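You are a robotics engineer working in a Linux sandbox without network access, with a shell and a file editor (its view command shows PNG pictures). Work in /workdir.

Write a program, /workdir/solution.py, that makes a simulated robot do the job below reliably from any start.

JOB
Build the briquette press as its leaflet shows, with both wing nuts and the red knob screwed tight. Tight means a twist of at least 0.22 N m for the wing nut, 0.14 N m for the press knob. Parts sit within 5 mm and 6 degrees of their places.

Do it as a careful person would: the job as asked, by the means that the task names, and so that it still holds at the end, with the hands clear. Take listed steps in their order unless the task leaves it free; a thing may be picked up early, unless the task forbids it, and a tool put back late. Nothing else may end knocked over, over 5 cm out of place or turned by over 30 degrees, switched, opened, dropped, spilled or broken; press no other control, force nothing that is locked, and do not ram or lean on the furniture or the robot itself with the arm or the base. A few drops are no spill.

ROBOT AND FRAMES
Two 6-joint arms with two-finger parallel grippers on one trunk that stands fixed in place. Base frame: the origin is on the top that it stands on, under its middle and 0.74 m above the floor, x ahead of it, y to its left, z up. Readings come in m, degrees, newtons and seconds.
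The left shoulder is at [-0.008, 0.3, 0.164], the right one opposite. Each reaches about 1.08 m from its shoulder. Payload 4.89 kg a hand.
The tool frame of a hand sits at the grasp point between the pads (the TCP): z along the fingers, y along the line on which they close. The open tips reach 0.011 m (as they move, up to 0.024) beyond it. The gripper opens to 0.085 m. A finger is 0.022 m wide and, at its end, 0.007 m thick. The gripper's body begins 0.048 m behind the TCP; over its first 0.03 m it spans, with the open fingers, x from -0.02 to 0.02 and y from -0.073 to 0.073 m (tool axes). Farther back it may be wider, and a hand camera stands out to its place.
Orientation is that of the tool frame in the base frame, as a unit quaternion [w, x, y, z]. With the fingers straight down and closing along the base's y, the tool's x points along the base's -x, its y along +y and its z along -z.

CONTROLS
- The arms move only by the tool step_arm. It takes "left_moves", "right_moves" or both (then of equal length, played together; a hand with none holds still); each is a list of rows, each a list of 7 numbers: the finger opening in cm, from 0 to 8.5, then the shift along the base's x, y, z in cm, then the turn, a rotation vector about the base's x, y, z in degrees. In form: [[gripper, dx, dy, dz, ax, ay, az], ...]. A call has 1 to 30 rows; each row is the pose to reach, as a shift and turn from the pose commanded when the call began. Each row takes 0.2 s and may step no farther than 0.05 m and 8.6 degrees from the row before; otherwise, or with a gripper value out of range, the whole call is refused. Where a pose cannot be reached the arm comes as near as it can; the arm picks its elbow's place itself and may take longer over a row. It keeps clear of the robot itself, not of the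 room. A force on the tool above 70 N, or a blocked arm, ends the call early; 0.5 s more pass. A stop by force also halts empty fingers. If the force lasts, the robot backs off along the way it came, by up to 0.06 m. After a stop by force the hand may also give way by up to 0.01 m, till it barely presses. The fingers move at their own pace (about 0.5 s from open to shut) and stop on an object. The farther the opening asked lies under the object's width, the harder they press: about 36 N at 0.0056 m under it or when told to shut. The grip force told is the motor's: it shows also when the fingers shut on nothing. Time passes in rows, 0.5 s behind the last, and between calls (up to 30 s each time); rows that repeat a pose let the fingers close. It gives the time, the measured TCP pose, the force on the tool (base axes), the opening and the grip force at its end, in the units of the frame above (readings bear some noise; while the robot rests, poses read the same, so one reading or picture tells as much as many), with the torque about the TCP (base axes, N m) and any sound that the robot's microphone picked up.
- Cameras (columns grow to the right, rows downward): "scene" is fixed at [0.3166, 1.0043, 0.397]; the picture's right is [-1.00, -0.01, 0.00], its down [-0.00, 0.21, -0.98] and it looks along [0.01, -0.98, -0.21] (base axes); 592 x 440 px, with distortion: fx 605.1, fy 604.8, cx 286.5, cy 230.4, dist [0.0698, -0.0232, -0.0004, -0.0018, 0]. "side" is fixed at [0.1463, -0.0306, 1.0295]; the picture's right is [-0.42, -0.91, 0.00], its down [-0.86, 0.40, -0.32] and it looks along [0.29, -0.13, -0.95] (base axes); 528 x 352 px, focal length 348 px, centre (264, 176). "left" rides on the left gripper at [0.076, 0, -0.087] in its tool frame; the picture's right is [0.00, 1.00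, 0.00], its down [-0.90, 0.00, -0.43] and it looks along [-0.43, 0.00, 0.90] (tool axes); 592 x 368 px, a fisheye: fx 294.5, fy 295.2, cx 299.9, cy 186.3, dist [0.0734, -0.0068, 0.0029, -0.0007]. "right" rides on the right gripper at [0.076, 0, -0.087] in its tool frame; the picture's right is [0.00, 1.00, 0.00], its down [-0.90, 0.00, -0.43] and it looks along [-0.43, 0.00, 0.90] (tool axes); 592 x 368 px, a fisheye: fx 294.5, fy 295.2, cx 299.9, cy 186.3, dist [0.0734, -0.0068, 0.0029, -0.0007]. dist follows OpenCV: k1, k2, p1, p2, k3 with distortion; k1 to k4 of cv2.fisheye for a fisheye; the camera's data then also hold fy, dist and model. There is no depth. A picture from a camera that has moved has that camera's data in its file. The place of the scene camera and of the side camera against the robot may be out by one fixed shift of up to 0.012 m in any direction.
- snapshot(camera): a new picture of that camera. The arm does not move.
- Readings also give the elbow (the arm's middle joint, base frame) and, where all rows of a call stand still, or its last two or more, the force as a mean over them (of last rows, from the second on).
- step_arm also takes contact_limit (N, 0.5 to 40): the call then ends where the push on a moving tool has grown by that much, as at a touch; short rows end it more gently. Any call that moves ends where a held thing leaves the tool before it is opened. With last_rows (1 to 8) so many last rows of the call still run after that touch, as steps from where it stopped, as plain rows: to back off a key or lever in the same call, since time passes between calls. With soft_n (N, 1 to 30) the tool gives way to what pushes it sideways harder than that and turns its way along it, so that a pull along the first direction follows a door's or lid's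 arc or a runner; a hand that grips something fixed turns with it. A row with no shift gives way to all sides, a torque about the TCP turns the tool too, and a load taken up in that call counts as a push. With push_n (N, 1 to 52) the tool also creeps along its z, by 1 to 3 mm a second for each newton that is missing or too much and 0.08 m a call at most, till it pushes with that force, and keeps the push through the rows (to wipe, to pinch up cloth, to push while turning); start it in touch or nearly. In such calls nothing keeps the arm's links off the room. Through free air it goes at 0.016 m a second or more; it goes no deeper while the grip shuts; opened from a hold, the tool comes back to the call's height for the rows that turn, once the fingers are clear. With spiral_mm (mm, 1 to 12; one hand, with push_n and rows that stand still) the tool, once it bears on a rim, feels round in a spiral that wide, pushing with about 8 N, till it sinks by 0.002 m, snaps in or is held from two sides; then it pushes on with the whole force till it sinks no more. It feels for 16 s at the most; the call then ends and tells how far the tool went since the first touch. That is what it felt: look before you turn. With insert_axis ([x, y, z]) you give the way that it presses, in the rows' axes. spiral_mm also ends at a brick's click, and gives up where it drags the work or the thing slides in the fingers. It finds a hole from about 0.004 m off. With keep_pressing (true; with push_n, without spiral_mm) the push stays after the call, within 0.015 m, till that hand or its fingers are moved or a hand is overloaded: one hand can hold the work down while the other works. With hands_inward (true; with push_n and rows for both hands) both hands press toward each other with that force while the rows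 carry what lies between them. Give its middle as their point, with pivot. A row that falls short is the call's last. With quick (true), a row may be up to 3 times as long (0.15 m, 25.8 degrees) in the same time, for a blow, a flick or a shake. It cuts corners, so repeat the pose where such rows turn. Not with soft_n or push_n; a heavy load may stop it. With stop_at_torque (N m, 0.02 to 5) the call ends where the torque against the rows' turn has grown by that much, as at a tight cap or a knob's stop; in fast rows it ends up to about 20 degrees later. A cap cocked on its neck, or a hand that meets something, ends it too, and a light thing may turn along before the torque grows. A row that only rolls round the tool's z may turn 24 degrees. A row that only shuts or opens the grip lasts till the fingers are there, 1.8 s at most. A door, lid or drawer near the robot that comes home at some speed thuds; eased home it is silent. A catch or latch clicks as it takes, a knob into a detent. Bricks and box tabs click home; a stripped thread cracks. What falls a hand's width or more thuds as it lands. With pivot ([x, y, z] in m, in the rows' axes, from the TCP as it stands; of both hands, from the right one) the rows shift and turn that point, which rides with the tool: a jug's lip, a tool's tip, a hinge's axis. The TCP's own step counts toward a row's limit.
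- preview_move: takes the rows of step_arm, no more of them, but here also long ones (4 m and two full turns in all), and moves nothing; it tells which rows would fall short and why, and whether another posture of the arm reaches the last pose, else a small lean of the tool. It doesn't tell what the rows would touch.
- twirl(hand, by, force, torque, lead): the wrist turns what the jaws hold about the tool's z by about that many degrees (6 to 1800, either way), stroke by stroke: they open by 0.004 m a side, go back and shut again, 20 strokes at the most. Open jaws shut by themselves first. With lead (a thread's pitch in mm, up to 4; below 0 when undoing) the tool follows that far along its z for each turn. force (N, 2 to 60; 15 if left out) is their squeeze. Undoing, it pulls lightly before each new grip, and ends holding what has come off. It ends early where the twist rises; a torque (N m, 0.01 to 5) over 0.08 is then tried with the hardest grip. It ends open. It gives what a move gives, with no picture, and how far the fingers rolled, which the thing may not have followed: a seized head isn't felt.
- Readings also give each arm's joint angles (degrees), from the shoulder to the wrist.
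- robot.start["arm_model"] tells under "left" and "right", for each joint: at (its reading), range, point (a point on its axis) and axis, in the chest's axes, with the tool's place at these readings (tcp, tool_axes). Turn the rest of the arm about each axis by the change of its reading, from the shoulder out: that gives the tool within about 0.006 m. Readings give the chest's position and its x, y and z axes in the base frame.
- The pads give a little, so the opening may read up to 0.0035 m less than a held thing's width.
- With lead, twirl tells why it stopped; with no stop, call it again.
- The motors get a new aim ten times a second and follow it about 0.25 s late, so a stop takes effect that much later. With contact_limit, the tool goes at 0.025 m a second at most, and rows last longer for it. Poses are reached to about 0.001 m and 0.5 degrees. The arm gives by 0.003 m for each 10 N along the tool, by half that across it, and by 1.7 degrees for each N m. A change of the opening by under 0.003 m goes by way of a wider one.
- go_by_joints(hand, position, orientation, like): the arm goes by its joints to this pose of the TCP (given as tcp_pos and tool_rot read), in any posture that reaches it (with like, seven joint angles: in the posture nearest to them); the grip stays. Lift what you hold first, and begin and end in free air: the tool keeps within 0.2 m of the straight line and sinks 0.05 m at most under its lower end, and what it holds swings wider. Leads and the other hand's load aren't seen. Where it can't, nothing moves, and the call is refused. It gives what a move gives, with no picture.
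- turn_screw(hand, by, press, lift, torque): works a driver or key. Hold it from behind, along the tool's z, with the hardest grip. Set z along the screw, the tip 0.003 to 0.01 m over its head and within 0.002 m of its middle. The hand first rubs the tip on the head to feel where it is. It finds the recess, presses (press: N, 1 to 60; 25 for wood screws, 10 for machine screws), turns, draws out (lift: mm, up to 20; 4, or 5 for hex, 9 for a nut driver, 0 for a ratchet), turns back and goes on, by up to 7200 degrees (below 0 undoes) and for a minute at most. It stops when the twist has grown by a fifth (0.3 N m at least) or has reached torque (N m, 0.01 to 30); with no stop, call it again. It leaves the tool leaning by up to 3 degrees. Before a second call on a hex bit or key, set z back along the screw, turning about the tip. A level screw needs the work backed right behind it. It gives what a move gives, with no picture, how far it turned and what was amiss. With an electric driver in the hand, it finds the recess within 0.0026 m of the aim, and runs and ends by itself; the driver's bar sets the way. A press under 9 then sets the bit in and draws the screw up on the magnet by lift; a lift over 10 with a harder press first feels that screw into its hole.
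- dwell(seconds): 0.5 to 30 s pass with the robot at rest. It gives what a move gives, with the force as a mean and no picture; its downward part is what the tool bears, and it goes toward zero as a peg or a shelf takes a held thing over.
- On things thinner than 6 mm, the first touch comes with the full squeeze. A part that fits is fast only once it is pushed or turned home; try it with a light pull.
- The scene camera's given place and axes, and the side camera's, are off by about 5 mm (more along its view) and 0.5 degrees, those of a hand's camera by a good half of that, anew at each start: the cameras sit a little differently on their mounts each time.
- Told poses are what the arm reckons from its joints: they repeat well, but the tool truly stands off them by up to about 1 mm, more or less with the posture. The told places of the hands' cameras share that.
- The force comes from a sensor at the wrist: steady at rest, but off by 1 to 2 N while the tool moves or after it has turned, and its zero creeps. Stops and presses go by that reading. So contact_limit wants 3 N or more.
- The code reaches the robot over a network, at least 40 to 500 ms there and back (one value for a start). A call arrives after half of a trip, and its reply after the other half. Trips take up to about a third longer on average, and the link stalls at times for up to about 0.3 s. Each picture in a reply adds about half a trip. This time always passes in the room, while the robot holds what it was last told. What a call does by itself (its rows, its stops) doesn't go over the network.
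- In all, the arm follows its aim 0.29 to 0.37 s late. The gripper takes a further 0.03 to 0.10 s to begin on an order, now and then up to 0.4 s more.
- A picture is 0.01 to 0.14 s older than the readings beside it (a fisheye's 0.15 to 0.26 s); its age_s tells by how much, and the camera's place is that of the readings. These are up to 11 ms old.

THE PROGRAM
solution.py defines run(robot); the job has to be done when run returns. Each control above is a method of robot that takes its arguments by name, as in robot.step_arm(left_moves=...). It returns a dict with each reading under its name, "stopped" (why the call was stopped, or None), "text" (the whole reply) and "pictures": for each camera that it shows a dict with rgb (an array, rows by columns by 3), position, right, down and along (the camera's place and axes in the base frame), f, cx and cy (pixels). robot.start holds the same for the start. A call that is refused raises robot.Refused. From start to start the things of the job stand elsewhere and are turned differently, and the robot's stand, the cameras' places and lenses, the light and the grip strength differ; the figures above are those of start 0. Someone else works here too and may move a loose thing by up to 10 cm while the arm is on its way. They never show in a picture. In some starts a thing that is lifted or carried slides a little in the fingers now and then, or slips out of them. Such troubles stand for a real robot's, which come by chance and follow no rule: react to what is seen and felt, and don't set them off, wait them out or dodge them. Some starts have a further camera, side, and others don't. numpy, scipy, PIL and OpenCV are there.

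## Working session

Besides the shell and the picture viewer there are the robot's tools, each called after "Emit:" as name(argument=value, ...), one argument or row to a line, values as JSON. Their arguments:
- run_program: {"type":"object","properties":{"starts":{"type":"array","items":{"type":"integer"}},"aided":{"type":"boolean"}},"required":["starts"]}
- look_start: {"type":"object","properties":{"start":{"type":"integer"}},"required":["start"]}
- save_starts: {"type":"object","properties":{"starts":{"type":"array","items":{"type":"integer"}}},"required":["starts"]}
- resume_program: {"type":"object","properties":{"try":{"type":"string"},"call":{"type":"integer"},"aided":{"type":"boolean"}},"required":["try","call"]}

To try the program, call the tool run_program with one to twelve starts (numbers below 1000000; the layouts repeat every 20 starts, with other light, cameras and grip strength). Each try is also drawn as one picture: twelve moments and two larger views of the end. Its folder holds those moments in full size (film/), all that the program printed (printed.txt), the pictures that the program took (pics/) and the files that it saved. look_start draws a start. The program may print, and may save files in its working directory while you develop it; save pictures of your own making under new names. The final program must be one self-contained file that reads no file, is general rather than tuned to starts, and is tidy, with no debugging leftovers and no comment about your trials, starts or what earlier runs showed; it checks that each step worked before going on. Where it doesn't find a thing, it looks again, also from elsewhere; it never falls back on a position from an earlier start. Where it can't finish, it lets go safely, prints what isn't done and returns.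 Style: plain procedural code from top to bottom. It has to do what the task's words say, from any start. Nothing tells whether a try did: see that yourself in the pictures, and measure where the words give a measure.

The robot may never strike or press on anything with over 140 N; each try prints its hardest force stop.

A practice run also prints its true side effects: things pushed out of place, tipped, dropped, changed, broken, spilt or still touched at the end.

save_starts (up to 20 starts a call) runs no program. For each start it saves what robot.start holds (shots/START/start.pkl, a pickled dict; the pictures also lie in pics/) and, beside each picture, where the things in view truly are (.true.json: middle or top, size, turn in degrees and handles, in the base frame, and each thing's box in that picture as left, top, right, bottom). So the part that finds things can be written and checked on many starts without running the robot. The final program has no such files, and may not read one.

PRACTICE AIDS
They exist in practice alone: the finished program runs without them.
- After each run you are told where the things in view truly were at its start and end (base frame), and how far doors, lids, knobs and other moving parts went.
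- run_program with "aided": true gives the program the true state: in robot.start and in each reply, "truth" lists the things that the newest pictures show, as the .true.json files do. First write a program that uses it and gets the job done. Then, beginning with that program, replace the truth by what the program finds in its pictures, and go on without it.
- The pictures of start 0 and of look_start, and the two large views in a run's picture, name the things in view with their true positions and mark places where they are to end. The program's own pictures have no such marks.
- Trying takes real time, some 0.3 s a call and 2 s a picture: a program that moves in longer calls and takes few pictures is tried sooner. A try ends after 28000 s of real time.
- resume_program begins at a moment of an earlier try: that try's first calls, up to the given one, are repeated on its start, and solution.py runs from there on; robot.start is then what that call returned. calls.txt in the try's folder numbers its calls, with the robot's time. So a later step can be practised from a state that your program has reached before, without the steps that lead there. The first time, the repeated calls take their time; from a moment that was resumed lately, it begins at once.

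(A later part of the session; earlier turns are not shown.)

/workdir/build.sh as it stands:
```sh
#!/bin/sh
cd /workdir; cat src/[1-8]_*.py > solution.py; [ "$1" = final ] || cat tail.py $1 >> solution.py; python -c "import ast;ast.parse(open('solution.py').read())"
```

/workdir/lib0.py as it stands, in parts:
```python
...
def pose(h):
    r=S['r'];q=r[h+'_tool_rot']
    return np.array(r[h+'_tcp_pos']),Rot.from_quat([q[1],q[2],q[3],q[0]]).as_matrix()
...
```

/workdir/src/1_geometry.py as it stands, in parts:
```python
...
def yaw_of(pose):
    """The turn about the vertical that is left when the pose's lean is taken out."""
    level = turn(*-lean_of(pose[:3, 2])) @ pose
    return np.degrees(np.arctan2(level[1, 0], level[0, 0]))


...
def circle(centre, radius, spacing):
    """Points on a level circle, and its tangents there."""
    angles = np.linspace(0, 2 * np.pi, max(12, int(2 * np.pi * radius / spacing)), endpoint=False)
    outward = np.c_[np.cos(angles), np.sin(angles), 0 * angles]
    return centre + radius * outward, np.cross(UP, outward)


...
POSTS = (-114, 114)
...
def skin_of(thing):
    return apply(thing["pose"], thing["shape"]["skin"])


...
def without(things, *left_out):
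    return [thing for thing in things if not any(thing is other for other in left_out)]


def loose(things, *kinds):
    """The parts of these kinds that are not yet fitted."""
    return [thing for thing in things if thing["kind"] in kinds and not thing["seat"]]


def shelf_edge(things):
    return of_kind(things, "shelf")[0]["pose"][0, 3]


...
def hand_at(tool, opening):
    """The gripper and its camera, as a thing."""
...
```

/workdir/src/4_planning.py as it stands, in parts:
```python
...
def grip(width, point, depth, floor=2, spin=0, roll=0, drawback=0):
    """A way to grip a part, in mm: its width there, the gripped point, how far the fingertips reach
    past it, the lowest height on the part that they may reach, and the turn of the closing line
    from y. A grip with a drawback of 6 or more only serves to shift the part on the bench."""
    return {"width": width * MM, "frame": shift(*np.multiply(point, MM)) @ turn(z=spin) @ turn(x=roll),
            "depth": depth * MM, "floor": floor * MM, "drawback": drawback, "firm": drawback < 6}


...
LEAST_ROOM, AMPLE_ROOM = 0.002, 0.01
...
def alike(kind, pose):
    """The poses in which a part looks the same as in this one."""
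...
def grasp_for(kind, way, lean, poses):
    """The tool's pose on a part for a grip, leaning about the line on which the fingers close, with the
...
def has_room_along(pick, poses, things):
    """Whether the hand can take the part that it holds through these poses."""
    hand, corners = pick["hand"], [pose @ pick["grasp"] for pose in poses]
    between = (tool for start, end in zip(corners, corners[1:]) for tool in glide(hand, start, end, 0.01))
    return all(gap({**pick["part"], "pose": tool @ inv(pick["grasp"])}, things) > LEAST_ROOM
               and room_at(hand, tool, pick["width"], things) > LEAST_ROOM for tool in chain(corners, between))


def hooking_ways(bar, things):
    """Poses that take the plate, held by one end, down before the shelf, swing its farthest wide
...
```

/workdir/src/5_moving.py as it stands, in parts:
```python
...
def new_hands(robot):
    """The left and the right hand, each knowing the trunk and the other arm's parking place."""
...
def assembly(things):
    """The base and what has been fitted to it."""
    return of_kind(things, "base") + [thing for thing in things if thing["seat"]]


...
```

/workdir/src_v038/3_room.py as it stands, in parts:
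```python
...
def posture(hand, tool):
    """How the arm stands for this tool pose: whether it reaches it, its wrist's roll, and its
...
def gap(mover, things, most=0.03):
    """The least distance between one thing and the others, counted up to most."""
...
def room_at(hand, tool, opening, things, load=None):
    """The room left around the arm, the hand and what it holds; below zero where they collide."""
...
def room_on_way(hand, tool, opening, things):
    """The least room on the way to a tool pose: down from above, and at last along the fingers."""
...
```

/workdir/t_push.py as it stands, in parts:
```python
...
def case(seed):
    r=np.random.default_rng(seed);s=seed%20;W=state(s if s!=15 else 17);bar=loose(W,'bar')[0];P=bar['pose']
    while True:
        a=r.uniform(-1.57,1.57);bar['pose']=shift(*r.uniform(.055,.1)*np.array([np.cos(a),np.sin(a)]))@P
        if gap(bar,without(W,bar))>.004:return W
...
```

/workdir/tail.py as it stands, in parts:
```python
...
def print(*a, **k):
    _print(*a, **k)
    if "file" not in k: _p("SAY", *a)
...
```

```bash
cd /workdir && cat src/6_handling.py src/7_job.py; cat res.py tail.py
```

```text
# ---------------------------------------------------------------- handling parts

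# In the jaws a part can slide along the pads and swing between them: play in the tool's axes.
IN_JAWS = np.array([0.001, 0.0003, 0.001, 0, 0.5, 0])
# How far above its seat the hand stops lowering a part: a disc is let go before the pin meets the palm.
STOP_SHORT = {"disc": 0.009, "nut": THREAD_LENGTH, "knob": THREAD_LENGTH}


def hover_over(tool, part):
    """The pose above a grasp from which the part is looked at."""
    fingertips = skin_of(hand_at(backed_off(tool), 0.04))[:, 2].min()
    return shift(z=max(skin_of(part)[:, 2].max() + 0.03, 0.09, fingertips) - fingertips) @ backed_off(tool)


def reach_for(plan, opening, things):
    """Looks at the part once more and comes up to it; gives the tool's pose at the part, if there is still room."""
    hand, part = plan["hand"], plan["part"]
    on_part, hand["opening"] = inv(part["pose"]) @ plan["tool"], opening
    travel(hand, hover_over(plan["tool"], part), things)
    view, count = look(hand), len(things)
    if not pin_down(part, [view], things):
        things[:] = without(things, part)
    forget_moved([view], things)
    if len(things) < count:
        raise Mishap("a part is not where it was seen before")
    tool = part["pose"] @ on_part
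    if room_on_way(hand, tool, opening, without(things, part)) < 0:
        return None
    move(hand, raised_to(backed_off(tool), hand["tool"][2, 3] - 0.01))
    return tool


def take_hold(plan, things):
    """Grips the part; tells whether the plan still held good."""
    hand, part = plan["hand"], plan["part"]
    tool = reach_for(plan, plan["width"] + FINGER_SLACK, things)
    if tool is None:
        return False
    things[:] = without(things, part)
    if feel_down(hand, backed_off(tool), tool, force=5) > 0.003:
        hand["no good"].append(tool)
        raise Mishap("the fingers met something on the way down")
    sunk = (inv(tool) @ hand["tool"])[:3, 3]
    set_fingers(hand, 0)
    if abs(hand["width"] - plan["width"]) > 0.004:
        raise Mishap("the fingers did not close on it")
    hand["load"] = {"part": part, "grasp": plan["grasp"] @ shift(sunk[0], 0, sunk[2]), "knocks": 0,
                    "width": hand["width"], "taken from": tool @ inv(plan["grasp"])}
    return True


def drag(plan, things):
    """Draws the part along the bench under the fingertips; tells whether the plan still held good."""
    hand, part = plan["hand"], plan["part"]
    way = plan["goal"] @ inv(part["pose"])
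    tool = reach_for(plan, 0, things)
    if tool is None:
        return False
    things[:] = without(things, part)
    if feel_down(hand, backed_off(tool), tool, shift(z=-0.011) @ tool, force=4) > 0.019:
        hand["no good"].append(tool)
        raise Mishap("the fingers met something on the way down")
    run_rows(hand, rows_for(hand, poses_through(hand, [way @ hand["tool"]], 0.005)), push_n=5)
    move(hand, backed_off(hand["tool"]), stride=0.01)
    return True


def lift_clear(hand, things):
    """Draws the held part out from under the shelf or out of its rack."""
    part, tool = hand["load"]["part"], hand["tool"]
    skin = np.vstack([skin_of(part), skin_of(hand_at(tool, hand["width"]))])
    beneath = skin[skin[:, 2] < 0.06, 0].max(initial=0) + 0.008 - shelf_edge(things)
    if beneath > 0 and skin_of(part)[:, 2].max() < 0.048:
        move(hand, shift(z=0.004) @ tool, shift(-beneath, 0, 0.004) @ tool, stride=0.008)
    if part["kind"] == "pin":
        move(hand, shift(z=0.045) @ hand["tool"], stride=0.015)


def doubt_of(part, motions):
    """How unlikely each motion of a held part is: it slides up or down more readily than aside."""
    skin = skin_of(part)[::7]
    moved = skin @ motions[:, :3, :3].transpose(0, 2, 1) + motions[:, None, :3, 3] - skin
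    return (np.interp(abs(moved[..., 2]).mean(axis=1), [0, 0.0015, SLIDE], [0, 0.07, 0.12])
            + np.interp(norm(moved[..., :2], axis=2).mean(axis=1), [0, 0.0015, 0.0025, SLIDE], [0, 0.05, 0.2, 0.25]))


def check_load(hand, view, things):
    """Sees how the held part sits in the fingers, mostly by its ends and rims, which show a slide."""
    load = hand["load"]
    part = load["part"]
    part["pose"] = hand["tool"] @ inv(load["grasp"])
    rated = []
    for drop in np.linspace(0, SLIDE - 0.006, 3):
        lower = {**part, "pose": shift(z=-drop) @ part["pose"]}
        motions = slides(lower, 0.009, 7, hand["tool"] @ turn(x=90))
        doubts = doubt_of(part, motions @ shift(z=-drop)) / (1 + load["knocks"] / 2)
        for index in {doubts.argmin(), (edge_shares(lower, [view], things, motions, 0.3) - doubts).argmax()}:
            guess = {**part, "pose": motions[index] @ lower["pose"]}
            fit([[guess]], [view], things, IN_JAWS, axes=hand["tool"])
            rated.append((edge_share(guess, [view], things, 0.3) - doubts[index], guess["pose"]))
    part["pose"] = max(rated, key=lambda entry: entry[0])[1]
    load["grasp"] = inv(part["pose"]) @ hand["tool"]


def let_go(hand):
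    """Opens the fingers and draws them clear of the part."""
    load, hand["load"] = hand["load"], None
    load["part"]["pose"] = hand["tool"] @ inv(load["grasp"])
    set_fingers(hand, max(hand["opening"], hand["width"] + FINGER_SLACK))
    move(hand, backed_off(hand["tool"], 0.039), hover_over(hand["tool"], load["part"]), stride=0.02)


def set_down(hand, goal, things):
    """Puts the held part down in a pose."""
    load = hand["load"]
    travel(hand, shift(z=SLIDE + 0.03 * (load["part"]["kind"] == "pin")) @ goal @ load["grasp"], things)
    check_load(hand, look(hand), things)
    move(hand, raised_to(goal @ load["grasp"], hand["tool"][2, 3] - 0.005), stride=0.01)
    if feel_down(hand, shift(z=-0.003) @ goal @ load["grasp"], force=4) > 0.012:
        raise Mishap("it met something on the way down")
    let_go(hand)


def hook(hand, poses, things):
    """Takes the held plate gently through the poses of a hooking; where it meets something, draws it out early."""
    load = hand["load"]
    travel(hand, poses[0] @ load["grasp"], things)
    check_load(hand, look(hand), things)
    feel_down(hand, poses[0] @ load["grasp"], poses[1] @ load["grasp"])
    check_load(hand, look(hand), things)
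    *stroke, risen = [pose @ load["grasp"] for pose in poses[1:]]
    feel_down(hand, *stroke)
    move(hand, raised_to(stroke[-1], hand["tool"][2, 3]), risen, stride=0.01)


def line_up(hand, seat, spin, things):
    """Carries the held part over its seat; gives the pose in which it will meet the assembly."""
    load = hand["load"]
    for aside in (0.075, 0) if seat["kind"] in ("plate", "bar") else (0,):
        above = raised_to(place_of(seat, things) @ turn(z=spin), seat["entry"] + SLIDE + 2 * MM)
        travel(hand, above @ shift(y=-aside * np.sign(above[0, 1])) @ load["grasp"], things)
        view = look(hand)
        check_load(hand, view, things)
        if not follow_base([view], things + [load["part"]]):
            raise Mishap("the base is not where it was seen before")
        follow_swaying([view], things + [load["part"]])
    entry = raised_to(place_of(seat, things) @ turn(z=spin), seat["entry"])
    tips = [top_of(peg)[:2] for peg in of_kind(assembly(things), seat["onto"])
            if norm(top_of(peg) - entry[:3, 3]) < load["part"]["shape"]["skin"][:, 0].max()]
    if tips:
        entry[:2, 3] = np.mean(tips, axis=0)
    return entry


def lower_onto(hand, seat, spin, things):
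    """Lowers the held part onto its seat; where it sticks, lifts it and feels for the way in."""
    load = hand["load"]
    near_enough = min(0.009, (seat["entry"] - seat["pose"][2, 3]) / 3 + MM)
    for attempt in range(5):
        entry = line_up(hand, seat, spin, things)
        home = shift(z=STOP_SHORT.get(seat["kind"], 0)) @ place_of(seat, things) @ turn(z=spin)
        if seat["kind"] == "knob":
            home[:2, 3] = entry[:2, 3]
        entry, home = entry @ load["grasp"], home @ load["grasp"]
        if norm((entry - hand["tool"])[:2, 3]) > 0.012 or norm(turn_between(hand["tool"], entry)) > 5:
            continue
        move(hand, shift(z=0.007) @ entry, stride=0.01)
        deepest = shift(z=0 if seat["kind"] == "disc" else -0.004) @ home
        on_pegs = [shift(z=-0.003) @ entry, raised_to(deepest, entry[2, 3] - 0.004)] if seat["onto"] else []
        feel_down(hand, *on_pegs, deepest)
        if hand["tool"][2, 3] - home[2, 3] > near_enough and attempt and seat["kind"] not in TWISTS:
            run_rows(hand, rows_for(hand, [hand["tool"]] * 2), push_n=8, spiral_mm=4, insert_axis=[0, 0, -1])
            feel_down(hand, shift(z=deepest[2, 3] - hand["tool"][2, 3]) @ hand["tool"])
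        if start_thread(hand, things) if seat["kind"] in TWISTS else hand["tool"][2, 3] - home[2, 3] < near_enough:
            return
        move(hand, raised_to(hand["tool"], entry[2, 3] + 0.016), stride=0.01)
        load["knocks"] += 1
    raise Mishap("it does not go down onto its seat")


def check_seat(hand, seat, things):
    """Makes sure that the part shows in its seat, from where the hand is or else from above."""
    for outlooks in (None, outlooks_over(hand, hand["tool"][:3, 3])):
        views = look_from(hand, outlooks, things) if outlooks else [look(hand)]
        follow_base(views, things + [new_thing(seat["kind"], place_of(seat, things))])
        for part in find_in_seat(seat, views, things):
            things.append({**part, "seat": seat})
            follow_swaying(views, things)
            return
    raise Mishap("it does not show in its seat")


# ---------------------------------------------------------------- screwing

CLEAR_OF_WINGS = 0.053


def roll_rows(hand, angle, sink=0.0, stride=22.5):
    """Rows that turn the hand about the vertical while it sinks."""
    count = int(np.ceil(abs(angle) / stride))
    return [[100 * hand["opening"], 0, 0, -100 * sink * share, 0, 0, angle * share]
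            for share in np.arange(1, count + 1) / count]


def start_thread(hand, things):
    """Turns the held part onto its stud and tells whether it has caught: a nut then withstands
    a light tug, and the knob takes the bar along when it is raised a little."""
    run_rows(hand, roll_rows(hand, -np.clip(roll_at(hand, hand["tool"]) + 110, 5, 270)), push_n=5)
    start, bars = hand["tool"], of_kind(assembly(things), "bar")
    if bars:
        follow_swaying([look(hand)], things)
        move(hand, shift(z=0.007) @ start, stride=0.003)
        stayed, risen = edge_shares(bars[0], [look(hand)], things, np.array([np.eye(4), hand["tool"] @ inv(start)]))
        caught = stayed < risen + 0.1
    else:
        tug = [start @ shift(0, step * MM, -0.4 * step * MM) for step in range(1, 9)]
        caught = run_rows(hand, rows_for(hand, tug), contact_limit=4)
    move(hand, start, stride=0.003)
    return bool(caught)


def regrip(hand, back):
    """Lets go, turns back by this angle and grips again; gives the free wrist's twist before and after the turn."""
    set_fingers(hand, CLEAR_OF_WINGS)
    before = hand["twist"]
    if back:
        run_rows(hand, roll_rows(hand, back))
    after = hand["twist"]
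    set_fingers(hand, 0)
    return before, after


def tighten(hand, twist):
    """Turns on in small steps while the part resists; tells whether the twist rose as far as asked."""
    _, free = regrip(hand, 180 if roll_at(hand, hand["tool"]) < -30 else 0)
    zero, felt = max(free, hand["twist"]), [0]
    while len(felt) < (30 if felt[-1] > 0.13 else 8):
        run_rows(hand, 2 * roll_rows(hand, -3))
        felt.append(hand["twist"] - zero)
        if min(felt[-2:]) >= twist or felt[-1] >= 1.4 * twist:
            return True
    return False


def screw_down(hand, kind):
    """Runs the held part down its stud by half turns and tightens it."""
    first_height = hand["tool"][2, 3]
    for stroke in range(1, 24):
        friction = np.ptp(regrip(hand, 180)) if roll_at(hand, hand["tool"]) < -15 else 0.3
        sink = hand["tool"][2, 3] - first_height + min(stroke * PITCH / 2, THREAD_LENGTH - PITCH)
        rows = roll_rows(hand, -110 - roll_at(hand, hand["tool"]), sink, stride=18 if stroke < 10 else 10)
        if run_rows(hand, rows, stop_at_torque=friction + 0.12) and tighten(hand, TWISTS[kind]):
            return
    raise Mishap("it turns without getting tight")


# ---------------------------------------------------------------- the job

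TRIES_PER_PART, IMPASSES_PER_PART = 18, 3
# The height at which the working hand ends.
WELL_CLEAR = 0.36


def parts_for(seat, things):
    parts = loose(things, seat["kind"])
    if not parts:
        raise Impasse("none is in sight")
    return parts


def plan_for(hands, seat, parts, things):
    return plan_fitting(hands, parts, shift(z=STOP_SHORT.get(seat["kind"], 0)) @ place_of(seat, things), things)


def within_reach(planner, things):
    """The first of a planner's plans that the robot says it can follow, with its hand called in."""
    for _ in range(12):
        plan = planner()
        if not plan:
            break
        hand = plan["hand"]
        call_in(hand, things)
        failed = [tool for tool in (plan["tool"], plan["goal"] @ plan["grasp"]) if not in_reach(hand, tool)]
        if not failed:
            return plan
        hand["no good"] += failed
    return None


def lay_out(hands, parts, things):
    """Brings one of these parts a step nearer to standing where there is room to grip it properly."""
    plan = within_reach(lambda: plan_laying_out(hands, parts, things), things)
    if not plan:
        raise Impasse("there is no room to grip it")
    hand, part, gripped = plan["hand"], {**plan["part"], "pose": plan["goal"]}, plan["width"] > 0
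    stood = tilt_of(plan["part"]["pose"]) < 3
    if not (take_hold(plan, things) if gripped else drag(plan, things)):
        return
    if gripped:
        lift_clear(hand, things)
        if "hooking" in plan:
            things[:] = without(things, *parts)
            hook(hand, plan["hooking"], things)
        set_down(hand, plan["goal"], things)
    if gripped and stood:
        things.append(part)
    else:
        search(hands[1], things, middle_of(part))
    if "hooking" in plan:
        search(hands[1], things, plan["hooking"][-1][:3, 3])


def make_ready(hands, seat, things):
    """One try at laying the part for a seat where it can be gripped when its turn comes; tells whether it lies so."""
    parts = parts_for(seat, things)
    to_come = [new_thing(other["kind"], place_of(other, things))
               for other in open_seats(things) if other["entry"] < seat["entry"]]
    plan = plan_for(hands, seat, parts, things + to_come)
    if plan and tilt_of(plan["tool"] @ DOWN) < 5:
        return True
    lay_out(hands, parts, things)
    return False


def fit_part(hands, seat, things):
    """One try at fitting a part to its seat; tells whether it is in."""
    kind, parts = seat["kind"], parts_for(seat, things)
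    there = [part for part in parts
             if norm((part["pose"] - place_of(seat, things))[:3, 3]) < 0.01 and tilt_of(part["pose"]) < 8]
< truncated lines 332-422 >
...[0.468, 0.35, 0.01], [0.468, 0.356, 0.012], [0.468, 0.362, 0.012], [0.474, -0.58, 0.004], [0.474, -0.574, 0.005], [0.474, -0.568, 0.002], [0.474, -0.52, 0.004], [0.474, 0.224, 0.002], [0.474, 0.23, 0.006], [0.474, 0.236, 0.011], [0.474, 0.242, 0.012], [0.474, 0.248, 0.009], [0.474, 0.254, 0.004], [0.474, 0.284, 0.004], [0.474, 0.29, 0.009], [0.474, 0.296, 0.012], [0.474, 0.302, 0.012], [0.474, 0.308, 0.011], [0.474, 0.314, 0.006], [0.474, 0.32, 0.002], [0.474, 0.338, 0.002], [0.474, 0.344, 0.005], [0.474, 0.35, 0.01], [0.474, 0.356, 0.012], [0.474, 0.362, 0.012], [0.48, -0.58, 0.009], [0.48, -0.574, 0.008], [0.48, -0.568, 0.004], [0.48, -0.532, 0.003], [0.48, -0.526, 0.003], [0.48, -0.52, 0.004], [0.48, 0.224, 0.002], [0.48, 0.23, 0.006], [0.48, 0.236, 0.011], [0.48, 0.242, 0.012], [0.48, 0.248, 0.009], [0.48, 0.254, 0.004], [0.48, 0.284, 0.004], [0.48, 0.29, 0.009], [0.48, 0.296, 0.012], [0.48, 0.302, 0.012], [0.48, 0.308, 0.011], [0.48, 0.314, 0.006], [0.48, 0.32, 0.002], [0.48, 0.344, 0.004], [0.48, 0.35, 0.009], [0.48, 0.356, 0.012], [0.48, 0.362, 0.012], [0.486, -0.58, 0.012], [0.486, -0.574, 0.009], [0.486, -0.568, 0.004], [0.486, -0.532, 0.005], [0.486, -0.526, 0.004], [0.486, -0.52, 0.003], [0.486, 0.224, 0.002], [0.486, 0.23, 0.006], [0.486, 0.236, 0.011], [0.486, 0.242, 0.012], [0.486, 0.248, 0.009], [0.486, 0.254, 0.004], [0.486, 0.284, 0.004], [0.486, 0.29, 0.009], [0.486, 0.296, 0.012], [0.486, 0.302, 0.012], [0.486, 0.308, 0.011], [0.486, 0.314, 0.006], [0.486, 0.32, 0.002], [0.486, 0.338, 0.002], [0.486, 0.344, 0.005], [0.486, 0.35, 0.01], [0.486, 0.356, 0.012], [0.486, 0.362, 0.012],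 [0.492, -0.58, 0.012], [0.492, -0.574, 0.009], [0.492, -0.568, 0.004], [0.492, -0.532, 0.002], [0.492, 0.224, 0.002], [0.492, 0.23, 0.006], [0.492, 0.236, 0.011], [0.492, 0.242, 0.012], [0.492, 0.248, 0.009], [0.492, 0.254, 0.004], [0.492, 0.284, 0.004], [0.492, 0.29, 0.009], [0.492, 0.296, 0.012], [0.492, 0.302, 0.012], [0.492, 0.308, 0.011], [0.492, 0.314, 0.006], [0.492, 0.32, 0.002], [0.492, 0.338, 0.002], [0.492, 0.344, 0.006], [0.492, 0.35, 0.011], [0.492, 0.356, 0.012], [0.492, 0.362, 0.012], [0.498, -0.58, 0.009], [0.498, -0.574, 0.009], [0.498, -0.568, 0.006], [0.498, -0.562, 0.004], [0.498, 0.224, 0.002], [0.498, 0.23, 0.006], [0.498, 0.236, 0.011], [0.498, 0.242, 0.012], [0.498, 0.248, 0.009], [0.498, 0.254, 0.004], [0.498, 0.284, 0.004], [0.498, 0.29, 0.009], [0.498, 0.296, 0.012], [0.498, 0.302, 0.012], [0.498, 0.308, 0.012], [0.498, 0.314, 0.008], [0.498, 0.32, 0.004], [0.498, 0.338, 0.002], [0.498, 0.344, 0.006], [0.498, 0.35, 0.011], [0.498, 0.356, 0.012], [0.498, 0.362, 0.012], [0.504, -0.58, 0.004], [0.504, -0.574, 0.004], [0.504, -0.568, 0.003], [0.504, -0.562, 0.002], [0.504, -0.52, 0.002], [0.504, -0.514, 0.003], [0.504, -0.508, 0.004], [0.504, -0.502, 0.004], [0.504, 0.224, 0.002], [0.504, 0.23, 0.006], [0.504, 0.236, 0.011], [0.504, 0.242, 0.012], [0.504, 0.248, 0.009], [0.504, 0.254, 0.004], [0.504, 0.284, 0.004], [0.504, 0.29, 0.009], [0.504, 0.296, 0.012], [0.504, 0.302, 0.012], [0.504, 0.308, 0.012], [0.504, 0.314, 0.009], [0.504, 0.32, 0.004], [0.504, 0.338, 0.002], [0.504, 0.344, 0.006], [0.504, 0.35, 0.01], [0.504, 0.356, 0.012], [0.504, 0.362, 0.012], [0.51, -0.556, 0.002], [0.51, -0.55, 0.002], [0.51, -0.544, 0.002], [0.51, -0.538, 0.002], [0.51, -0.532, 0.002], [0.51, -0.526, 0.003], [0.51, -0.52, 0.005], [0.51, -0.514, 0.007], [0.51, -0.508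, 0.009], [0.51, -0.502, 0.004], [0.51, 0.224, 0.002], [0.51, 0.23, 0.006], [0.51, 0.236, 0.009], [0.51, 0.242, 0.011], [0.51, 0.248, 0.009], [0.51, 0.254, 0.004], [0.51, 0.284, 0.004], [0.51, 0.29, 0.007], [0.51, 0.296, 0.009], [0.51, 0.302, 0.01], [0.51, 0.308, 0.012], [0.51, 0.314, 0.008], [0.51, 0.32, 0.004], [0.51, 0.344, 0.004], [0.51, 0.35, 0.007], [0.51, 0.356, 0.009], [0.51, 0.362, 0.011], [0.516, -0.58, 0.002], [0.516, -0.574, 0.002], [0.516, -0.568, 0.004], [0.516, -0.562, 0.004], [0.516, -0.556, 0.006], [0.516, -0.55, 0.006], [0.516, -0.544, 0.006], [0.516, -0.538, 0.006], [0.516, -0.532, 0.006], [0.516, -0.526, 0.007], [0.516, -0.52, 0.009], [0.516, -0.514, 0.011], [0.516, -0.508, 0.009], [0.516, -0.502, 0.004], [0.516, 0.23, 0.003], [0.516, 0.236, 0.005], [0.516, 0.242, 0.008], [0.516, 0.248, 0.009], [0.516, 0.254, 0.004], [0.516, 0.284, 0.002], [0.516, 0.29, 0.003], [0.516, 0.296, 0.004], [0.516, 0.302, 0.006], [0.516, 0.308, 0.008], [0.516, 0.314, 0.006], [0.516, 0.32, 0.002], [0.516, 0.344, 0.002], [0.516, 0.35, 0.003], [0.516, 0.356, 0.005], [0.516, 0.362, 0.006], [0.522, -0.58, 0.006], [0.522, -0.574, 0.006], [0.522, -0.568, 0.008], [0.522, -0.562, 0.009], [0.522, -0.556, 0.01], [0.522, -0.55, 0.011], [0.522, -0.544, 0.011], [0.522, -0.538, 0.011], [0.522, -0.532, 0.011], [0.522, -0.526, 0.012], [0.522, -0.52, 0.012], [0.522, -0.514, 0.012], [0.522, -0.508, 0.008], [0.522, -0.502, 0.004], [0.522, 0.236, 0.002], [0.522, 0.242, 0.004], [0.522, 0.248, 0.005], [0.522, 0.254, 0.004], [0.522, 0.302, 0.002], [0.522, 0.308, 0.004], [0.522, 0.314, 0.004], [0.522, 0.356, 0.002], [0.522, 0.362, 0.002], [0.528, -0.58, 0.011], [0.528, -0.574, 0.011], [0.528, -0.568, 0.012], [0.528, -0.562, 0.012], [0.528, -0.556, 0.012], [0.528, -0.55, 0.012], [0.528, -0.544, 0.012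], [0.528, -0.538, 0.012], [0.528, -0.532, 0.012], [0.528, -0.526, 0.012], [0.528, -0.52, 0.012], [0.528, -0.514, 0.009], [0.528, -0.508, 0.006], [0.528, -0.502, 0.002], [0.528, 0.248, 0.002], [0.528, 0.254, 0.002], [0.534, -0.58, 0.012], [0.534, -0.574, 0.012], [0.534, -0.568, 0.012], [0.534, -0.562, 0.012], [0.534, -0.556, 0.012], [0.534, -0.55, 0.012], [0.534, -0.544, 0.012], [0.534, -0.538, 0.012], [0.534, -0.532, 0.012], [0.534, -0.526, 0.012], [0.534, -0.52, 0.01], [0.534, -0.514, 0.007], [0.534, -0.508, 0.003], [0.54, -0.58, 0.012], [0.54, -0.574, 0.012], [0.54, -0.568, 0.012], [0.54, -0.562, 0.012], [0.54, -0.556, 0.012], [0.54, -0.55, 0.012], [0.54, -0.544, 0.012], [0.54, -0.538, 0.012], [0.54, -0.532, 0.012], [0.54, -0.526, 0.009], [0.54, -0.52, 0.006], [0.54, -0.514, 0.004], [0.54, -0.508, 0.003], [0.54, -0.502, 0.002], [0.546, -0.58, 0.012], [0.546, -0.574, 0.012], [0.546, -0.568, 0.012], [0.546, -0.562, 0.012], [0.546, -0.556, 0.012], [0.546, -0.55, 0.012], [0.546, -0.544, 0.012], [0.546, -0.538, 0.012], [0.546, -0.532, 0.012], [0.546, -0.526, 0.007], [0.546, -0.52, 0.003], [0.546, -0.508, 0.002], [0.546, -0.502, 0.002], [0.552, -0.58, 0.012], [0.552, -0.574, 0.012], [0.552, -0.568, 0.012], [0.552, -0.562, 0.012], [0.552, -0.556, 0.012], [0.552, -0.55, 0.012], [0.552, -0.544, 0.012], [0.552, -0.538, 0.011], [0.552, -0.532, 0.01], [0.552, -0.526, 0.007], [0.552, -0.52, 0.003], [0.552, -0.514, 0.002], [0.558, -0.58, 0.012], [0.558, -0.574, 0.012], [0.558, -0.568, 0.012], [0.558, -0.562, 0.012], [0.558, -0.556, 0.012], [0.558, -0.55, 0.011], [0.558, -0.544, 0.008], [0.558, -0.538, 0.006], [0.558, -0.532, 0.006], [0.558, -0.526, 0.004], [0.558, -0.52, 0.004], [0.558, -0.514, 0.002], [0.564, -0.58, 0.012], [0.564, -0.574, 0.012], [0.564, -0.568, 0.012], [0.564, -0.562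, 0.012], [0.564, -0.556, 0.011], [0.564, -0.55, 0.008], [0.564, -0.544, 0.005], [0.564, -0.538, 0.002], [0.564, -0.532, 0.002], [0.57, -0.58, 0.012], [0.57, -0.574, 0.011], [0.57, -0.568, 0.01], [0.57, -0.562, 0.009], [0.57, -0.556, 0.008], [0.57, -0.55, 0.005], [0.57, -0.544, 0.002], [0.576, -0.58, 0.008], [0.576, -0.574, 0.006], [0.576, -0.568, 0.005], [0.576, -0.562, 0.004], [0.576, -0.556, 0.004], [0.576, -0.55, 0.002]]
_M= {'left': [[0.9999949851788689, 0.002808622179229777, 0.0014633039902788778, -0.0017359790868739233], [-0.0028069543159064867, 0.9999954100062082, -0.0011406024652906286, 0.00012080656013085944], [-0.0014665007951043527, 0.0011364893179220523, 0.9999982788822432, -0.005096691789974239], [0.0, 0.0, 0.0, 1.0]], 'right': [[0.9999993403606054, 0.00035812495505185507, -0.0010913408588847323, 0.0031587217895834296], [-0.0003616819245414807, 0.9999946181284008, -0.0032608128464462855, 0.00238197633017756], [0.0010901672069743439, 0.0032612054137478768, 0.9999940880198795, 0.003643208145175575], [0.0, 0.0, 0.0, 1.0]]} ;_B= {'left': [0.2703585624694824, 0.387892484664917, 4.87553596496582], 'right': [0.23410844802856445, 0.3220033645629883, 4.724049091339111]}

def survey(hands):
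    for h in hands: h["mount"]=np.array(_M[h["side"]]);h["bench"]=np.float32(_B[h["side"]]);h["parked"]=bool(norm((h["tool"]-parking_way(h)[-1])[:3,3])<.02)
    T=[dict(new_thing(k,np.array(p)),seat=SEATS[s-1] if s else None) for k,p,s in _T]
    return T+[{"kind":"clutter","pose":np.eye(4),"seat":None,"shape":{"solids":[],"colour":None,"holes":(),"skin":np.array(_C),"middle":np.zeros(3),"reach":1}}]
def build_press(hands,things):
    _D["things"]=things
    print("ready",keep_trying(make_ready,hands,of_kind(SEATS,"bar")[0],things))



import pickle as _pk, time as _tm, traceback as _tb
np.set_printoptions(suppress=True, precision=1, linewidth=200)
_D = {"things": [], "pending": [], "n": 0, "log": [], "t": 0, "truth": [], "hand": None, "calls": []}
_NAME={'base':'press base','pin':'core pin','disc':'ejector disc','pipe':'press pipe','plate':'guide plate','nut':'wing nut','plunger':'hollow plunger','bar':'press bar'}
def _p(*a): _D.setdefault("f", open("log.txt", "w") if "f" not in _D else None); print("[%d %.0f]" % (_D["n"], _D["t"]), *a, file=_D["f"], flush=True)
def _flush():
    h = _D["hand"]
    for n, v, rgb, meta in _D["pending"]:
        T = list(_D["things"]) + ([h["load"]["part"]] if h["load"] else [])
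        _D["log"].append(dict(meta, n=n, things=[(t["kind"], t["pose"], next((i + 1 for i, s in enumerate(SEATS) if s is t["seat"]), 0)) for t in T if t["kind"] != "clutter"], load=bool(h["load"])))
    _D["pending"] = []
class _Robot:
    def __init__(s, r): s.r = r; s.start = r.start; s.Refused = r.Refused
    def __getattr__(s, k):
        def f(**kw):
            _flush()
            if _D["t"] > _D.get("limit", 2400) or _D["n"] > _D.get("calls_limit", 1100): raise RuntimeError("dev limit")
            try: r = getattr(s.r, k)(**kw)
            except s.Refused as e: _D["n"] += 1; _p("REFUSED", k, e); raise
            _D["n"] += 1; _D["t"] = r.get("clock", _D["t"]); _D["truth"] = r.get("truth", _D["truth"]); _D["last"] = r
            _D["calls"].append((_D["n"], k, kw, {a: b for a, b in r.items() if a not in ("pictures", "text")}))
            odd = {a[-5:]: str(b).split(";")[0] for a, b in r.items() if ("reach" in a and "every" not in a) or "short" in a or a == "heard"}
            if odd or (r["stopped"] and "as much as was asked" not in r["stopped"]): _p("   !", k, (r["stopped"] or "").split(";")[0][:110], odd)
            return r
        return f
def _wrap(name, after=None, before=None):
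    g = globals()[name]
    def f(*a, **k):
        b = before(*a, **k) if before else None
        r = g(*a, **k)
        try:
            if after: after(r, b, *a, **k)
        except Exception as e: _p('hook failed', name, repr(e))
        return r
    globals()[name] = f
def _d(A): return np.r_[A[:3, 3] * 1000, turn_between(np.eye(4), A)]
def _tr(t):
    c = [x for x in _D["truth"] if x["name"] == _NAME.get(t["kind"])]
    if not c: return ""
    x = min(c, key=lambda x: norm(np.array(x["centre"]) - middle_of(t)))
    return "truth-est %s tilt %s" % ((np.array(x["centre"]) - middle_of(t)) * 1000, x.get("tilt"))
def _look(v, b, hand):
    pic = _D["last"]["pictures"][hand["side"]]
    _D["hand"] = hand; _D["pending"].append((_D["n"], v, None, dict(pic={k: x for k, x in pic.items() if k != "rgb"}, tool=hand["tool"], width=hand["width"], mount=hand["mount"], truth=_D["truth"], grasp=hand["load"] and hand["load"]["grasp"])))
_wrap("look", _look)
_wrap("build_press", None, lambda hand, T: _D.__setitem__("things", T))
def _sv(T, b, hand): _p("survey", len(T), _d(hand[0]["mount"]), _d(hand[1]["mount"]), [t["kind"] for t in T] if len(T) != 22 else "")
_wrap("survey", _sv)
_wrap("take_hold", lambda r, b, plan, T: _p("picked", r, "w %.1f" % (plan["hand"]["width"] * 1000)))
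_wrap("reach_for", None, lambda plan, o, T: _p("PICK", plan["hand"]["side"][0], plan["part"]["kind"], (middle_of(plan["part"]) * 1000).round(), "tilt %.0f lean %.0f cost %.1f w %.0f" % (tilt_of(plan["part"]["pose"]), tilt_of(plan["tool"] @ DOWN), plan["cost"], plan["width"] * 1000), "->", (middle_of({**plan["part"], "pose": plan["goal"]}) * 1000).round(), "%.0f/%.0f" % (tilt_of(plan["goal"]), tilt_of(plan["goal"] @ plan["grasp"] @ DOWN))))
_wrap("find_fallen", lambda r, b, kind, V, T, *a: _p("  fallen", kind, len(V), "cpu %.0f" % (_tm.process_time() - b), *[x for t in r for x in ((middle_of(t) * 1000).round(), "tilt %.0f e %.0f lk %.2f" % (tilt_of(t["pose"]), t["evidence"], likeness(t, V, T)), _tr(t))]), lambda *a: _tm.process_time())
_wrap("pin_down", lambda r, b, t, V, T: len(V) == 1 and _p("  seen %.2f" % likeness(t, V, T), _d(inv(b) @ t["pose"]), _tr(t)), lambda t, V, T: t["pose"])
_wrap("check_load", lambda r, b, hand, v, T: _p("  in hand %.2f" % likeness(hand["load"]["part"], [v], T), _d(shift(*-inv(b)[:3, 3]) @ inv(hand["load"]["grasp"]) @ b @ shift(*inv(b)[:3, 3])), _tr(hand["load"]["part"])), lambda hand, v, T: hand["load"]["grasp"])
_wrap("follow_base", lambda r, b, V, T: _p("  base", r, "%.2f" % likeness(assembly(T)[0], V, T), _d(inv(b) @ assembly(T)[0]["pose"])[[0, 1, 5]]), lambda V, T: assembly(T)[0]["pose"])
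_wrap("feel_down", lambda r, b, hand, *a, **k: _p("  down %.1f" % (r * 1000), "stop" if _D["last"]["stopped"] else "", _D["last"][hand["side"] + "_force"]))
_wrap("find_in_seat", lambda r, b, seat, V, T, *a: _p("  seated", len(V), *([("%.2f" % likeness(r[0], V, T)), _d(inv(place_of(seat, T)) @ r[0]["pose"]), _tr(r[0])] if r else ["NO %.2f" % _D["lk"]])))
_wrap("forget_moved", lambda r, b, V, T: len(b) > len(T) and _p("  MOVED", [(t["kind"], middle_of(t) * 1000) for t in without(b, *T)]), lambda V, T: list(T))
_print = print
def print(*a, **k):
    _print(*a, **k)
    if "file" not in k: _p("SAY", *a)
_wrap("likeness", lambda r, *a, **k: _D.__setitem__("lk", r))
_wrap("tighten", lambda r, b, hand, *a: _p("  tighten", r, [c[3][hand["side"] + "_wrist_torque"][2] for c in _D["calls"][b:]], "z %.1f" % (hand["tool"][2, 3] * 1000)), lambda *a: len(_D["calls"]))
_wrap("start_thread", lambda r, b, hand, T: _p("  thread", r, "%.1f" % ((hand["tool"][2, 3] - b) * 1000), (_D["es"][:2] * 100).round()), lambda hand, T: hand["tool"][2, 3])
_wrap("edge_shares", lambda r, *a, **k: _D.__setitem__("es", r))
_wrap("follow_swaying", lambda r, b, V, T: [_p("  bar", _d(inv(place_of(t["seat"], T)) @ t["pose"]), _tr(t)) for t in of_kind(assembly(T), "bar")])
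_run = run
def run(robot):
    try: _run(_Robot(robot))
    except Exception: print(_tb.format_exc()[-400:])
    finally:
        _flush(); _pk.dump((_D["log"], _D["calls"]), open("log.pkl", "wb")); print("t", _D["t"], "calls", _D["n"], "cpu %.0f" % _tm.process_time(), "MB", __import__("resource").getrusage(0).ru_maxrss // 1024)
```

```bash
cd /workdir && sed -n 66,170p src/7_job.py; cat t_plan.py | head -40; cat ed.py
```

```text
        return True
    lay_out(hands, parts, things)
    return False


def fit_part(hands, seat, things):
    """One try at fitting a part to its seat; tells whether it is in."""
    kind, parts = seat["kind"], parts_for(seat, things)
    there = [part for part in parts
             if norm((part["pose"] - place_of(seat, things))[:3, 3]) < 0.01 and tilt_of(part["pose"]) < 8]
    if there and kind not in TWISTS:
        there[0]["seat"] = seat
        return True
    plan = within_reach(lambda: plan_for(hands, seat, there or parts, things), things)
    if not plan:
        lay_out(hands, parts, things)
        return False
    hand = plan["hand"]
    if not take_hold(plan, things):
        return False
    if not there:
        lift_clear(hand, things)
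        lower_onto(hand, seat, yaw_of(inv(place_of(seat, things)) @ plan["goal"]), things)
    if kind in TWISTS:
        screw_down(hand, kind)
    let_go(hand)
    check_seat(hand, seat, things)
    return True


def free_hand(hand, things):
    """Puts back what the hand still holds, opens it and lifts it clear."""
    if hand["load"] and abs(hand["width"] - hand["load"]["width"]) < 0.005:
        try:
            set_down(hand, hand["load"]["taken from"], things)
        except Mishap as mishap:
            print(f"Trouble putting it back: {mishap}.")
    hand["load"] = None
    if hand["opening"] == 0:
        set_fingers(hand, hand["width"] + FINGER_SLACK)
    clear = backed_off(hand["tool"])
    run_rows(hand, rows_for(hand, poses_through(hand, [clear, overhead(hand, clear)], 0.02)))


def at_work(hands):
    return min(hands, key=lambda hand: hand["parked"])


def keep_trying(step, hands, seat, things):
    """Tries a step till it is done, looking round after each mishap; tells whether it got done."""
    impasses, trouble_at = 0, None
    for hand in hands:
        hand["no good"] = []
    for _ in range(TRIES_PER_PART):
        try:
            if trouble_at is not None:
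                search(hands[1], things, trouble_at)
                trouble_at = None
            if step(hands, seat, things):
                return True
        except Mishap as mishap:
            print(f"Trouble with a {seat['kind']}: {mishap}.")
            trouble_at = at_work(hands)["tool"][:3, 3]
            free_hand(at_work(hands), things)
            impasses += isinstance(mishap, Impasse)
            if impasses == IMPASSES_PER_PART:
                break
    return False


def next_seat(things):
    """An open seat of the step that is due: the farthest from its parts, so that none is carried over another."""
    seats = of_kind(open_seats(things), open_seats(things)[0]["kind"])
    parts = loose(things, seats[0]["kind"])
    return max(seats, key=lambda seat: sum(norm((place_of(seat, things) - part["pose"])[:2, 3]) for part in parts))


def build_press(hands, things):
    while open_seats(things):
        seat = next_seat(things)
        if seat["kind"] == "plate":
            # The press will soon stand in the way of the bar, and the bench now has room for it.
            keep_trying(make_ready, hands, of_kind(SEATS, "bar")[0], things)
        if not keep_trying(fit_part, hands, seat, things):
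            return


def run(robot):
    hands, things = new_hands(robot), []
    try:
        things += survey(hands)
        build_press(hands, things)
        move(at_work(hands), raised_to(at_work(hands)["tool"], WELL_CLEAR))
    except Mishap as mishap:
        print(f"Stopped: {mishap}.")
    if open_seats(things):
        print("Not fitted:", ", ".join(seat["kind"] for seat in open_seats(things)))
    else:
        print("The press is built, with both wing nuts and the knob tight.")
from dev import *
import dev
class R: start=pickle.load(open('shots/0/start.pkl','rb'))
def world(s):
    import os
    if os.path.exists(f'v/full{s}.pkl'): W=pickle.load(open(f'v/full{s}.pkl','rb'));return [dict(t,seat=None,shape=SHAPES.get(t['kind'],dict(t['shape'],colour=None))) for t in W]
    V=load(f'008_start{s}');W=[new_thing(k,p) for k,p in pickle.load(open(f'v/world{s}.pkl','rb'))][:2]
    for h in('left','right'): fit([[w] for w in W],[v for v in V if v['name']==h],[],reaches=(9,7,5,3,2,1.5),camera_play=CAMERA_PLAY)
    W+=find_shelf(V)+[new_thing('rest',shift(z=-.012)@W[1]['pose'])];find_standing(V,W);W.append(find_clutter(V,W))
    pickle.dump(W,open(f'v/full{s}.pkl','wb'));return W
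def use(p): h=p['hand'];h['parked']=False;h['other']['parked']=True;h['other']['tool']=parking_way(h['other'])[-1];h['tool']=shift(z=.1)@p['goal']@p['grasp']
def desc(p): return p['hand']['side'][0].upper()+'%.0f/%.0f'%(tilt_of(p['tool']@DOWN),tilt_of(p['goal']@p['grasp']@DOWN))+' c%.1f'%p['cost']

def ready(hand,seat,W,o,early=False):
    kind=seat['kind']
    for k in range(3):
        p=plan_for(hand,seat,loose(W,kind),W+[new_thing(x["kind"], place_of(x, W)) for x in open_seats(W) if early and x["entry"] < seat["entry"]])
        if p and (not early or tilt_of(p['tool']@DOWN)<5):return p
        p=plan_shifting(hand,loose(W,kind),W)
        if not p:return
        o.append(f'[shift {kind} {desc(p)} w{p["width"]*1000:.0f} {(p["part"]["pose"][:2,3]*1000).round()}->{(p["goal"][:2,3]*1000).round()}]');p['part']['pose']=p['goal'];use(p)
if __name__=='__main__':
  for s in map(int,sys.argv[1:]):
    W=world(s);hand=new_hands(R);hand[0]['parked']=True;o=[];t0=time.process_time()
    while open_seats(W):
        seat=next_seat(W)
        kind=seat['kind']
        if kind=='plate':ready(hand,SEATS[-2],W,o,True)
        p=ready(hand,seat,W,o)
        if not p: o.append(kind+' FAIL');part=loose(W,kind)[0];part['pose']=place_of(seat,W);part['seat']=seat;continue
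        if not desc(p).startswith('R0/0') or p['cost']>6: o.append(f'{kind[:3]} {desc(p).replace("0/0 ","")}')
        p['part']['pose']=p['goal']@shift(z=-STOP_SHORT.get(kind,0));p['part']['seat']=seat;use(p)
    print(s,len(W),'cpu %.0f'%(time.process_time()-t0),'|'.join(o),flush=True)
import glob
def sub(n,a,b):
    f=glob.glob(f'/workdir/src/{n}_*.py')[0] if isinstance(n,int) else n
    s=open(f).read();assert s.count(a)==1,(f,a,s.count(a));open(f,'w').write(s.replace(a,b))
def redef(n,name,new):
    import re
    f=glob.glob(f'/workdir/src/{n}_*.py')[0];s=open(f).read()
    m=re.search(r'^def %s\(.*?(?=\n\n\n|\n\Z)'%name,s,re.S|re.M);assert m,name
    open(f,'w').write(s[:m.start()]+new.strip('\n')+s[m.end():] if new.strip() else s[:m.start()-3]+s[m.end():])
```

```bash
cd /workdir && ./build.sh && cat > t_hook.py <<'EOF'
from t_push import *
for seed in eval(sys.argv[1]):
    W=case(seed);hands=new_hands(R);hands[0]['parked']=True;bar=loose(W,'bar')[0];e=shelf_edge(W)
    pl=loose(W,'plate')
    print(seed,((bar['pose'][:2,3]-[e,0])*1000).round(),round(yaw_of(bar['pose'])%180-90),'plates',len(pl),'ways',len(list(hooking_ways(bar,W))))
    plate=pl[0]
    for hand,spin in product(hands,(0,180)):
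        grasp = grasp_for("plate", grip(58, (POSTS[0], 0, 5), 11, -8, spin), 0, [plate["pose"]])
        print('  ',hand['side'],spin,grasp is not None,[round(1000*room_on_way(hand,pose@grasp,.069,without(W,plate))) for pose in alike("plate", plate["pose"])[:2] if grasp is not None])
EOF
python t_hook.py 'range(4)'
```

```text
0 [ 39. -42.] -10 plates 1 ways 30
   left 0 True [1, 6]
   left 180 True [6, 6]
   right 0 True [-1000, 6]
   right 180 True [-1000, 6]
1 [  72. -128.] -5 plates 1 ways 18
   left 0 True [6, 6]
   left 180 True [6, 6]
   right 0 True [6, 6]
   right 180 True [6, 6]
2 [  16. -223.] 11 plates 1 ways 54
   left 0 True [6, 6]
   left 180 True [6, 6]
   right 0 True [-1000, 6]
   right 180 True [-1000, 6]
3 [  16. -104.] -19 plates 1 ways 26
   left 0 True [6, 6]
   left 180 True [6, 6]
   right 0 True [-1000, 6]
   right 180 True [-1000, 6]
```

```bash
cd /workdir && cat > t_hook.py <<'EOF'
from t_push import *
import collections
def why(hold,poses,things):
    hand=hold['hand'];corners=[p@hold['grasp'] for p in poses]
    for i,tool in enumerate(corners):
        if not posture(hand,tool)['reaches']: return f'{i} reach'
        pl={**hold['part'],'pose':tool@inv(hold['grasp'])}
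        for t in things:
            g=gap(pl,[t])
            if g<LEAST_ROOM: return f'{i} plate-{t["kind"]}'
        for t in things:
            g=gap(hand_at(tool,.058),[t])
            if g<LEAST_ROOM: return f'{i} hand-{t["kind"]}'
        if room_at(hand,tool,.058,things)<LEAST_ROOM: return f'{i} other'
    return 'ok' if has_room_along(hold,poses,things) else 'between'
for seed in eval(sys.argv[1]):
    W=case(seed);hands=new_hands(R);hands[0]['parked']=True;bar=loose(W,'bar')[0];e=shelf_edge(W)
    pl=loose(W,'plate');ways=list(hooking_ways(bar,W))
    print(seed,((bar['pose'][:2,3]-[e,0])*1000).round(),round(yaw_of(bar['pose'])%180-90),'ways',len(ways),'base',((assembly(W)[0]['pose'][:2,3]-[e,0])*1000).round(),round(yaw_of(assembly(W)[0]['pose'])%180-90))
    plate=pl[0]
    for hand,spin in product(hands,(0,180)):
        grasp = grasp_for("plate", grip(58, (POSTS[0], 0, 5), 11, -8, spin), 0, [plate["pose"]])
        hold=dict(hand=hand,grasp=grasp,part=plate,width=.058)
        print('  ',hand['side'],spin,dict(collections.Counter(why(hold,p,without(W,bar,plate)) for p in ways)))
EOF
python t_hook.py 'range(6)'
```

```text
0 [ 39. -42.] -10 ways 30 base [-140. -131.] 0
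   left 0 {'4 hand-shelf': 1, '3 plate-rack': 5, '1 hand-shelf': 12, '0 plate-plunger': 12}
   left 180 {'4 hand-shelf': 1, '3 plate-rack': 5, '1 hand-shelf': 12, '0 plate-plunger': 12}
   right 0 {'4 hand-shelf': 1, '3 plate-rack': 5, '1 hand-shelf': 12, '0 plate-plunger': 12}
   right 180 {'4 hand-shelf': 1, '3 plate-rack': 5, '1 hand-shelf': 12, '0 plate-plunger': 12}
1 [  72. -128.] -5 ways 18 base [-160. -133.] -7
   left 0 {'0 plate-plunger': 9, '3 plate-rack': 3, '1 hand-shelf': 6}
   left 180 {'0 plate-plunger': 9, '3 plate-rack': 3, '1 hand-shelf': 6}
   right 0 {'0 plate-plunger': 9, '3 plate-rack': 3, '1 hand-shelf': 6}
   right 180 {'0 plate-plunger': 9, '3 plate-rack': 3, '1 hand-shelf': 6}
2 [  16. -223.] 11 ways 54 base [-175. -110.] 2
   left 0 {'0 reach': 20, '3 hand-shelf': 9, '1 hand-shelf': 22, '2 reach': 3}
   left 180 {'0 reach': 20, '3 hand-shelf': 9, '1 hand-shelf': 22, '2 reach': 3}
   right 0 {'3 hand-shelf': 17, '1 hand-shelf': 34, '1 plate-clutter': 3}
   right 180 {'3 hand-shelf': 17, '1 hand-shelf': 34, '1 plate-clutter': 3}
3 [  16. -104.] -19 ways 26 base [-168. -155.] -6
   left 0 {'0 plate-plunger': 7, '1 hand-shelf': 9, '3 plate-rack': 4, '0 reach': 6}
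   left 180 {'0 plate-plunger': 7, '1 hand-shelf': 9, '3 plate-rack': 4, '0 reach': 6}
   right 0 {'0 plate-plunger': 13, '1 hand-shelf': 9, '3 plate-rack': 4}
   right 180 {'0 plate-plunger': 13, '1 hand-shelf': 9, '3 plate-rack': 4}
4 [ 27. -43.] -3 ways 30 base [-162. -163.] -11
   left 0 {'3 hand-shelf': 5, '3 plate-rack': 5, '1 hand-shelf': 20}
   left 180 {'3 hand-shelf': 5, '3 plate-rack': 5, '1 hand-shelf': 20}
   right 0 {'3 hand-shelf': 5, '3 plate-rack': 5, '1 hand-shelf': 20}
   right 180 {'3 hand-shelf': 5, '3 plate-rack': 5, '1 hand-shelf': 20}
5 [   8. -154.] 15 ways 42 base [-165. -155.] 6
   left 0 {'3 hand-shelf': 3, '3 plate-rack': 7, '1 hand-shelf': 20, '0 reach': 12}
   left 180 {'3 hand-shelf': 3, '3 plate-rack': 7, '1 hand-shelf': 20, '0 reach': 12}
   right 0 {'3 hand-shelf': 5, '3 plate-rack': 7, '1 hand-shelf': 24, '0 plate-plunger': 6}
   right 180 {'3 hand-shelf': 5, '3 plate-rack': 7, '1 hand-shelf': 24, '0 plate-plunger': 6}
```

View /workdir/start0/pics/000_side.png

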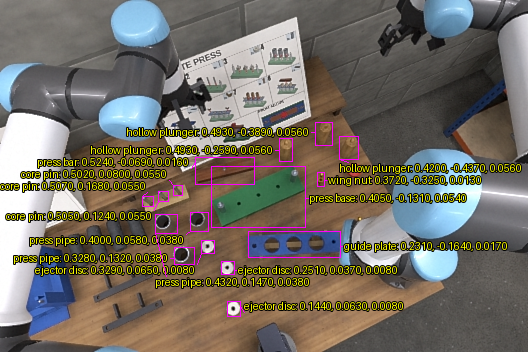

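```bash
cd /workdir && cat > t_map.py <<'EOF'
from t_push import *
def draw(W,extra=(),S=900):
    im=np.full((int(.55*S),int(.95*S),3),255,np.uint8)
    px=lambda p:(int((.35-p[1])*S),int((.7-p[0])*S))
    e=shelf_edge(W);cv2.line(im,px([e,.35]),px([e,-.6]),(0,0,0),1)
    col=dict(base=(0,160,0),plate=(255,0,0),bar=(0,0,120),plunger=(0,160,220),rack=(0,200,200),knob=(0,0,255),clutter=(200,200,200),hand=(200,0,200))
    for t in list(W)+list(extra):
        if t['kind']=='shelf':continue
        for p in skin_of(t):cv2.circle(im,px(p),1,col.get(t['kind'],(90,90,90)),-1)
    return im
if __name__=='__main__':
    ims=[draw(case(s),S=600) for s in eval(sys.argv[1])]
    cv2.imwrite('v/map.png',np.vstack([np.hstack(ims[i:i+2]) for i in range(0,len(ims),2)]))
EOF
python t_map.py 'range(6)'
```

```text
(no output)
```

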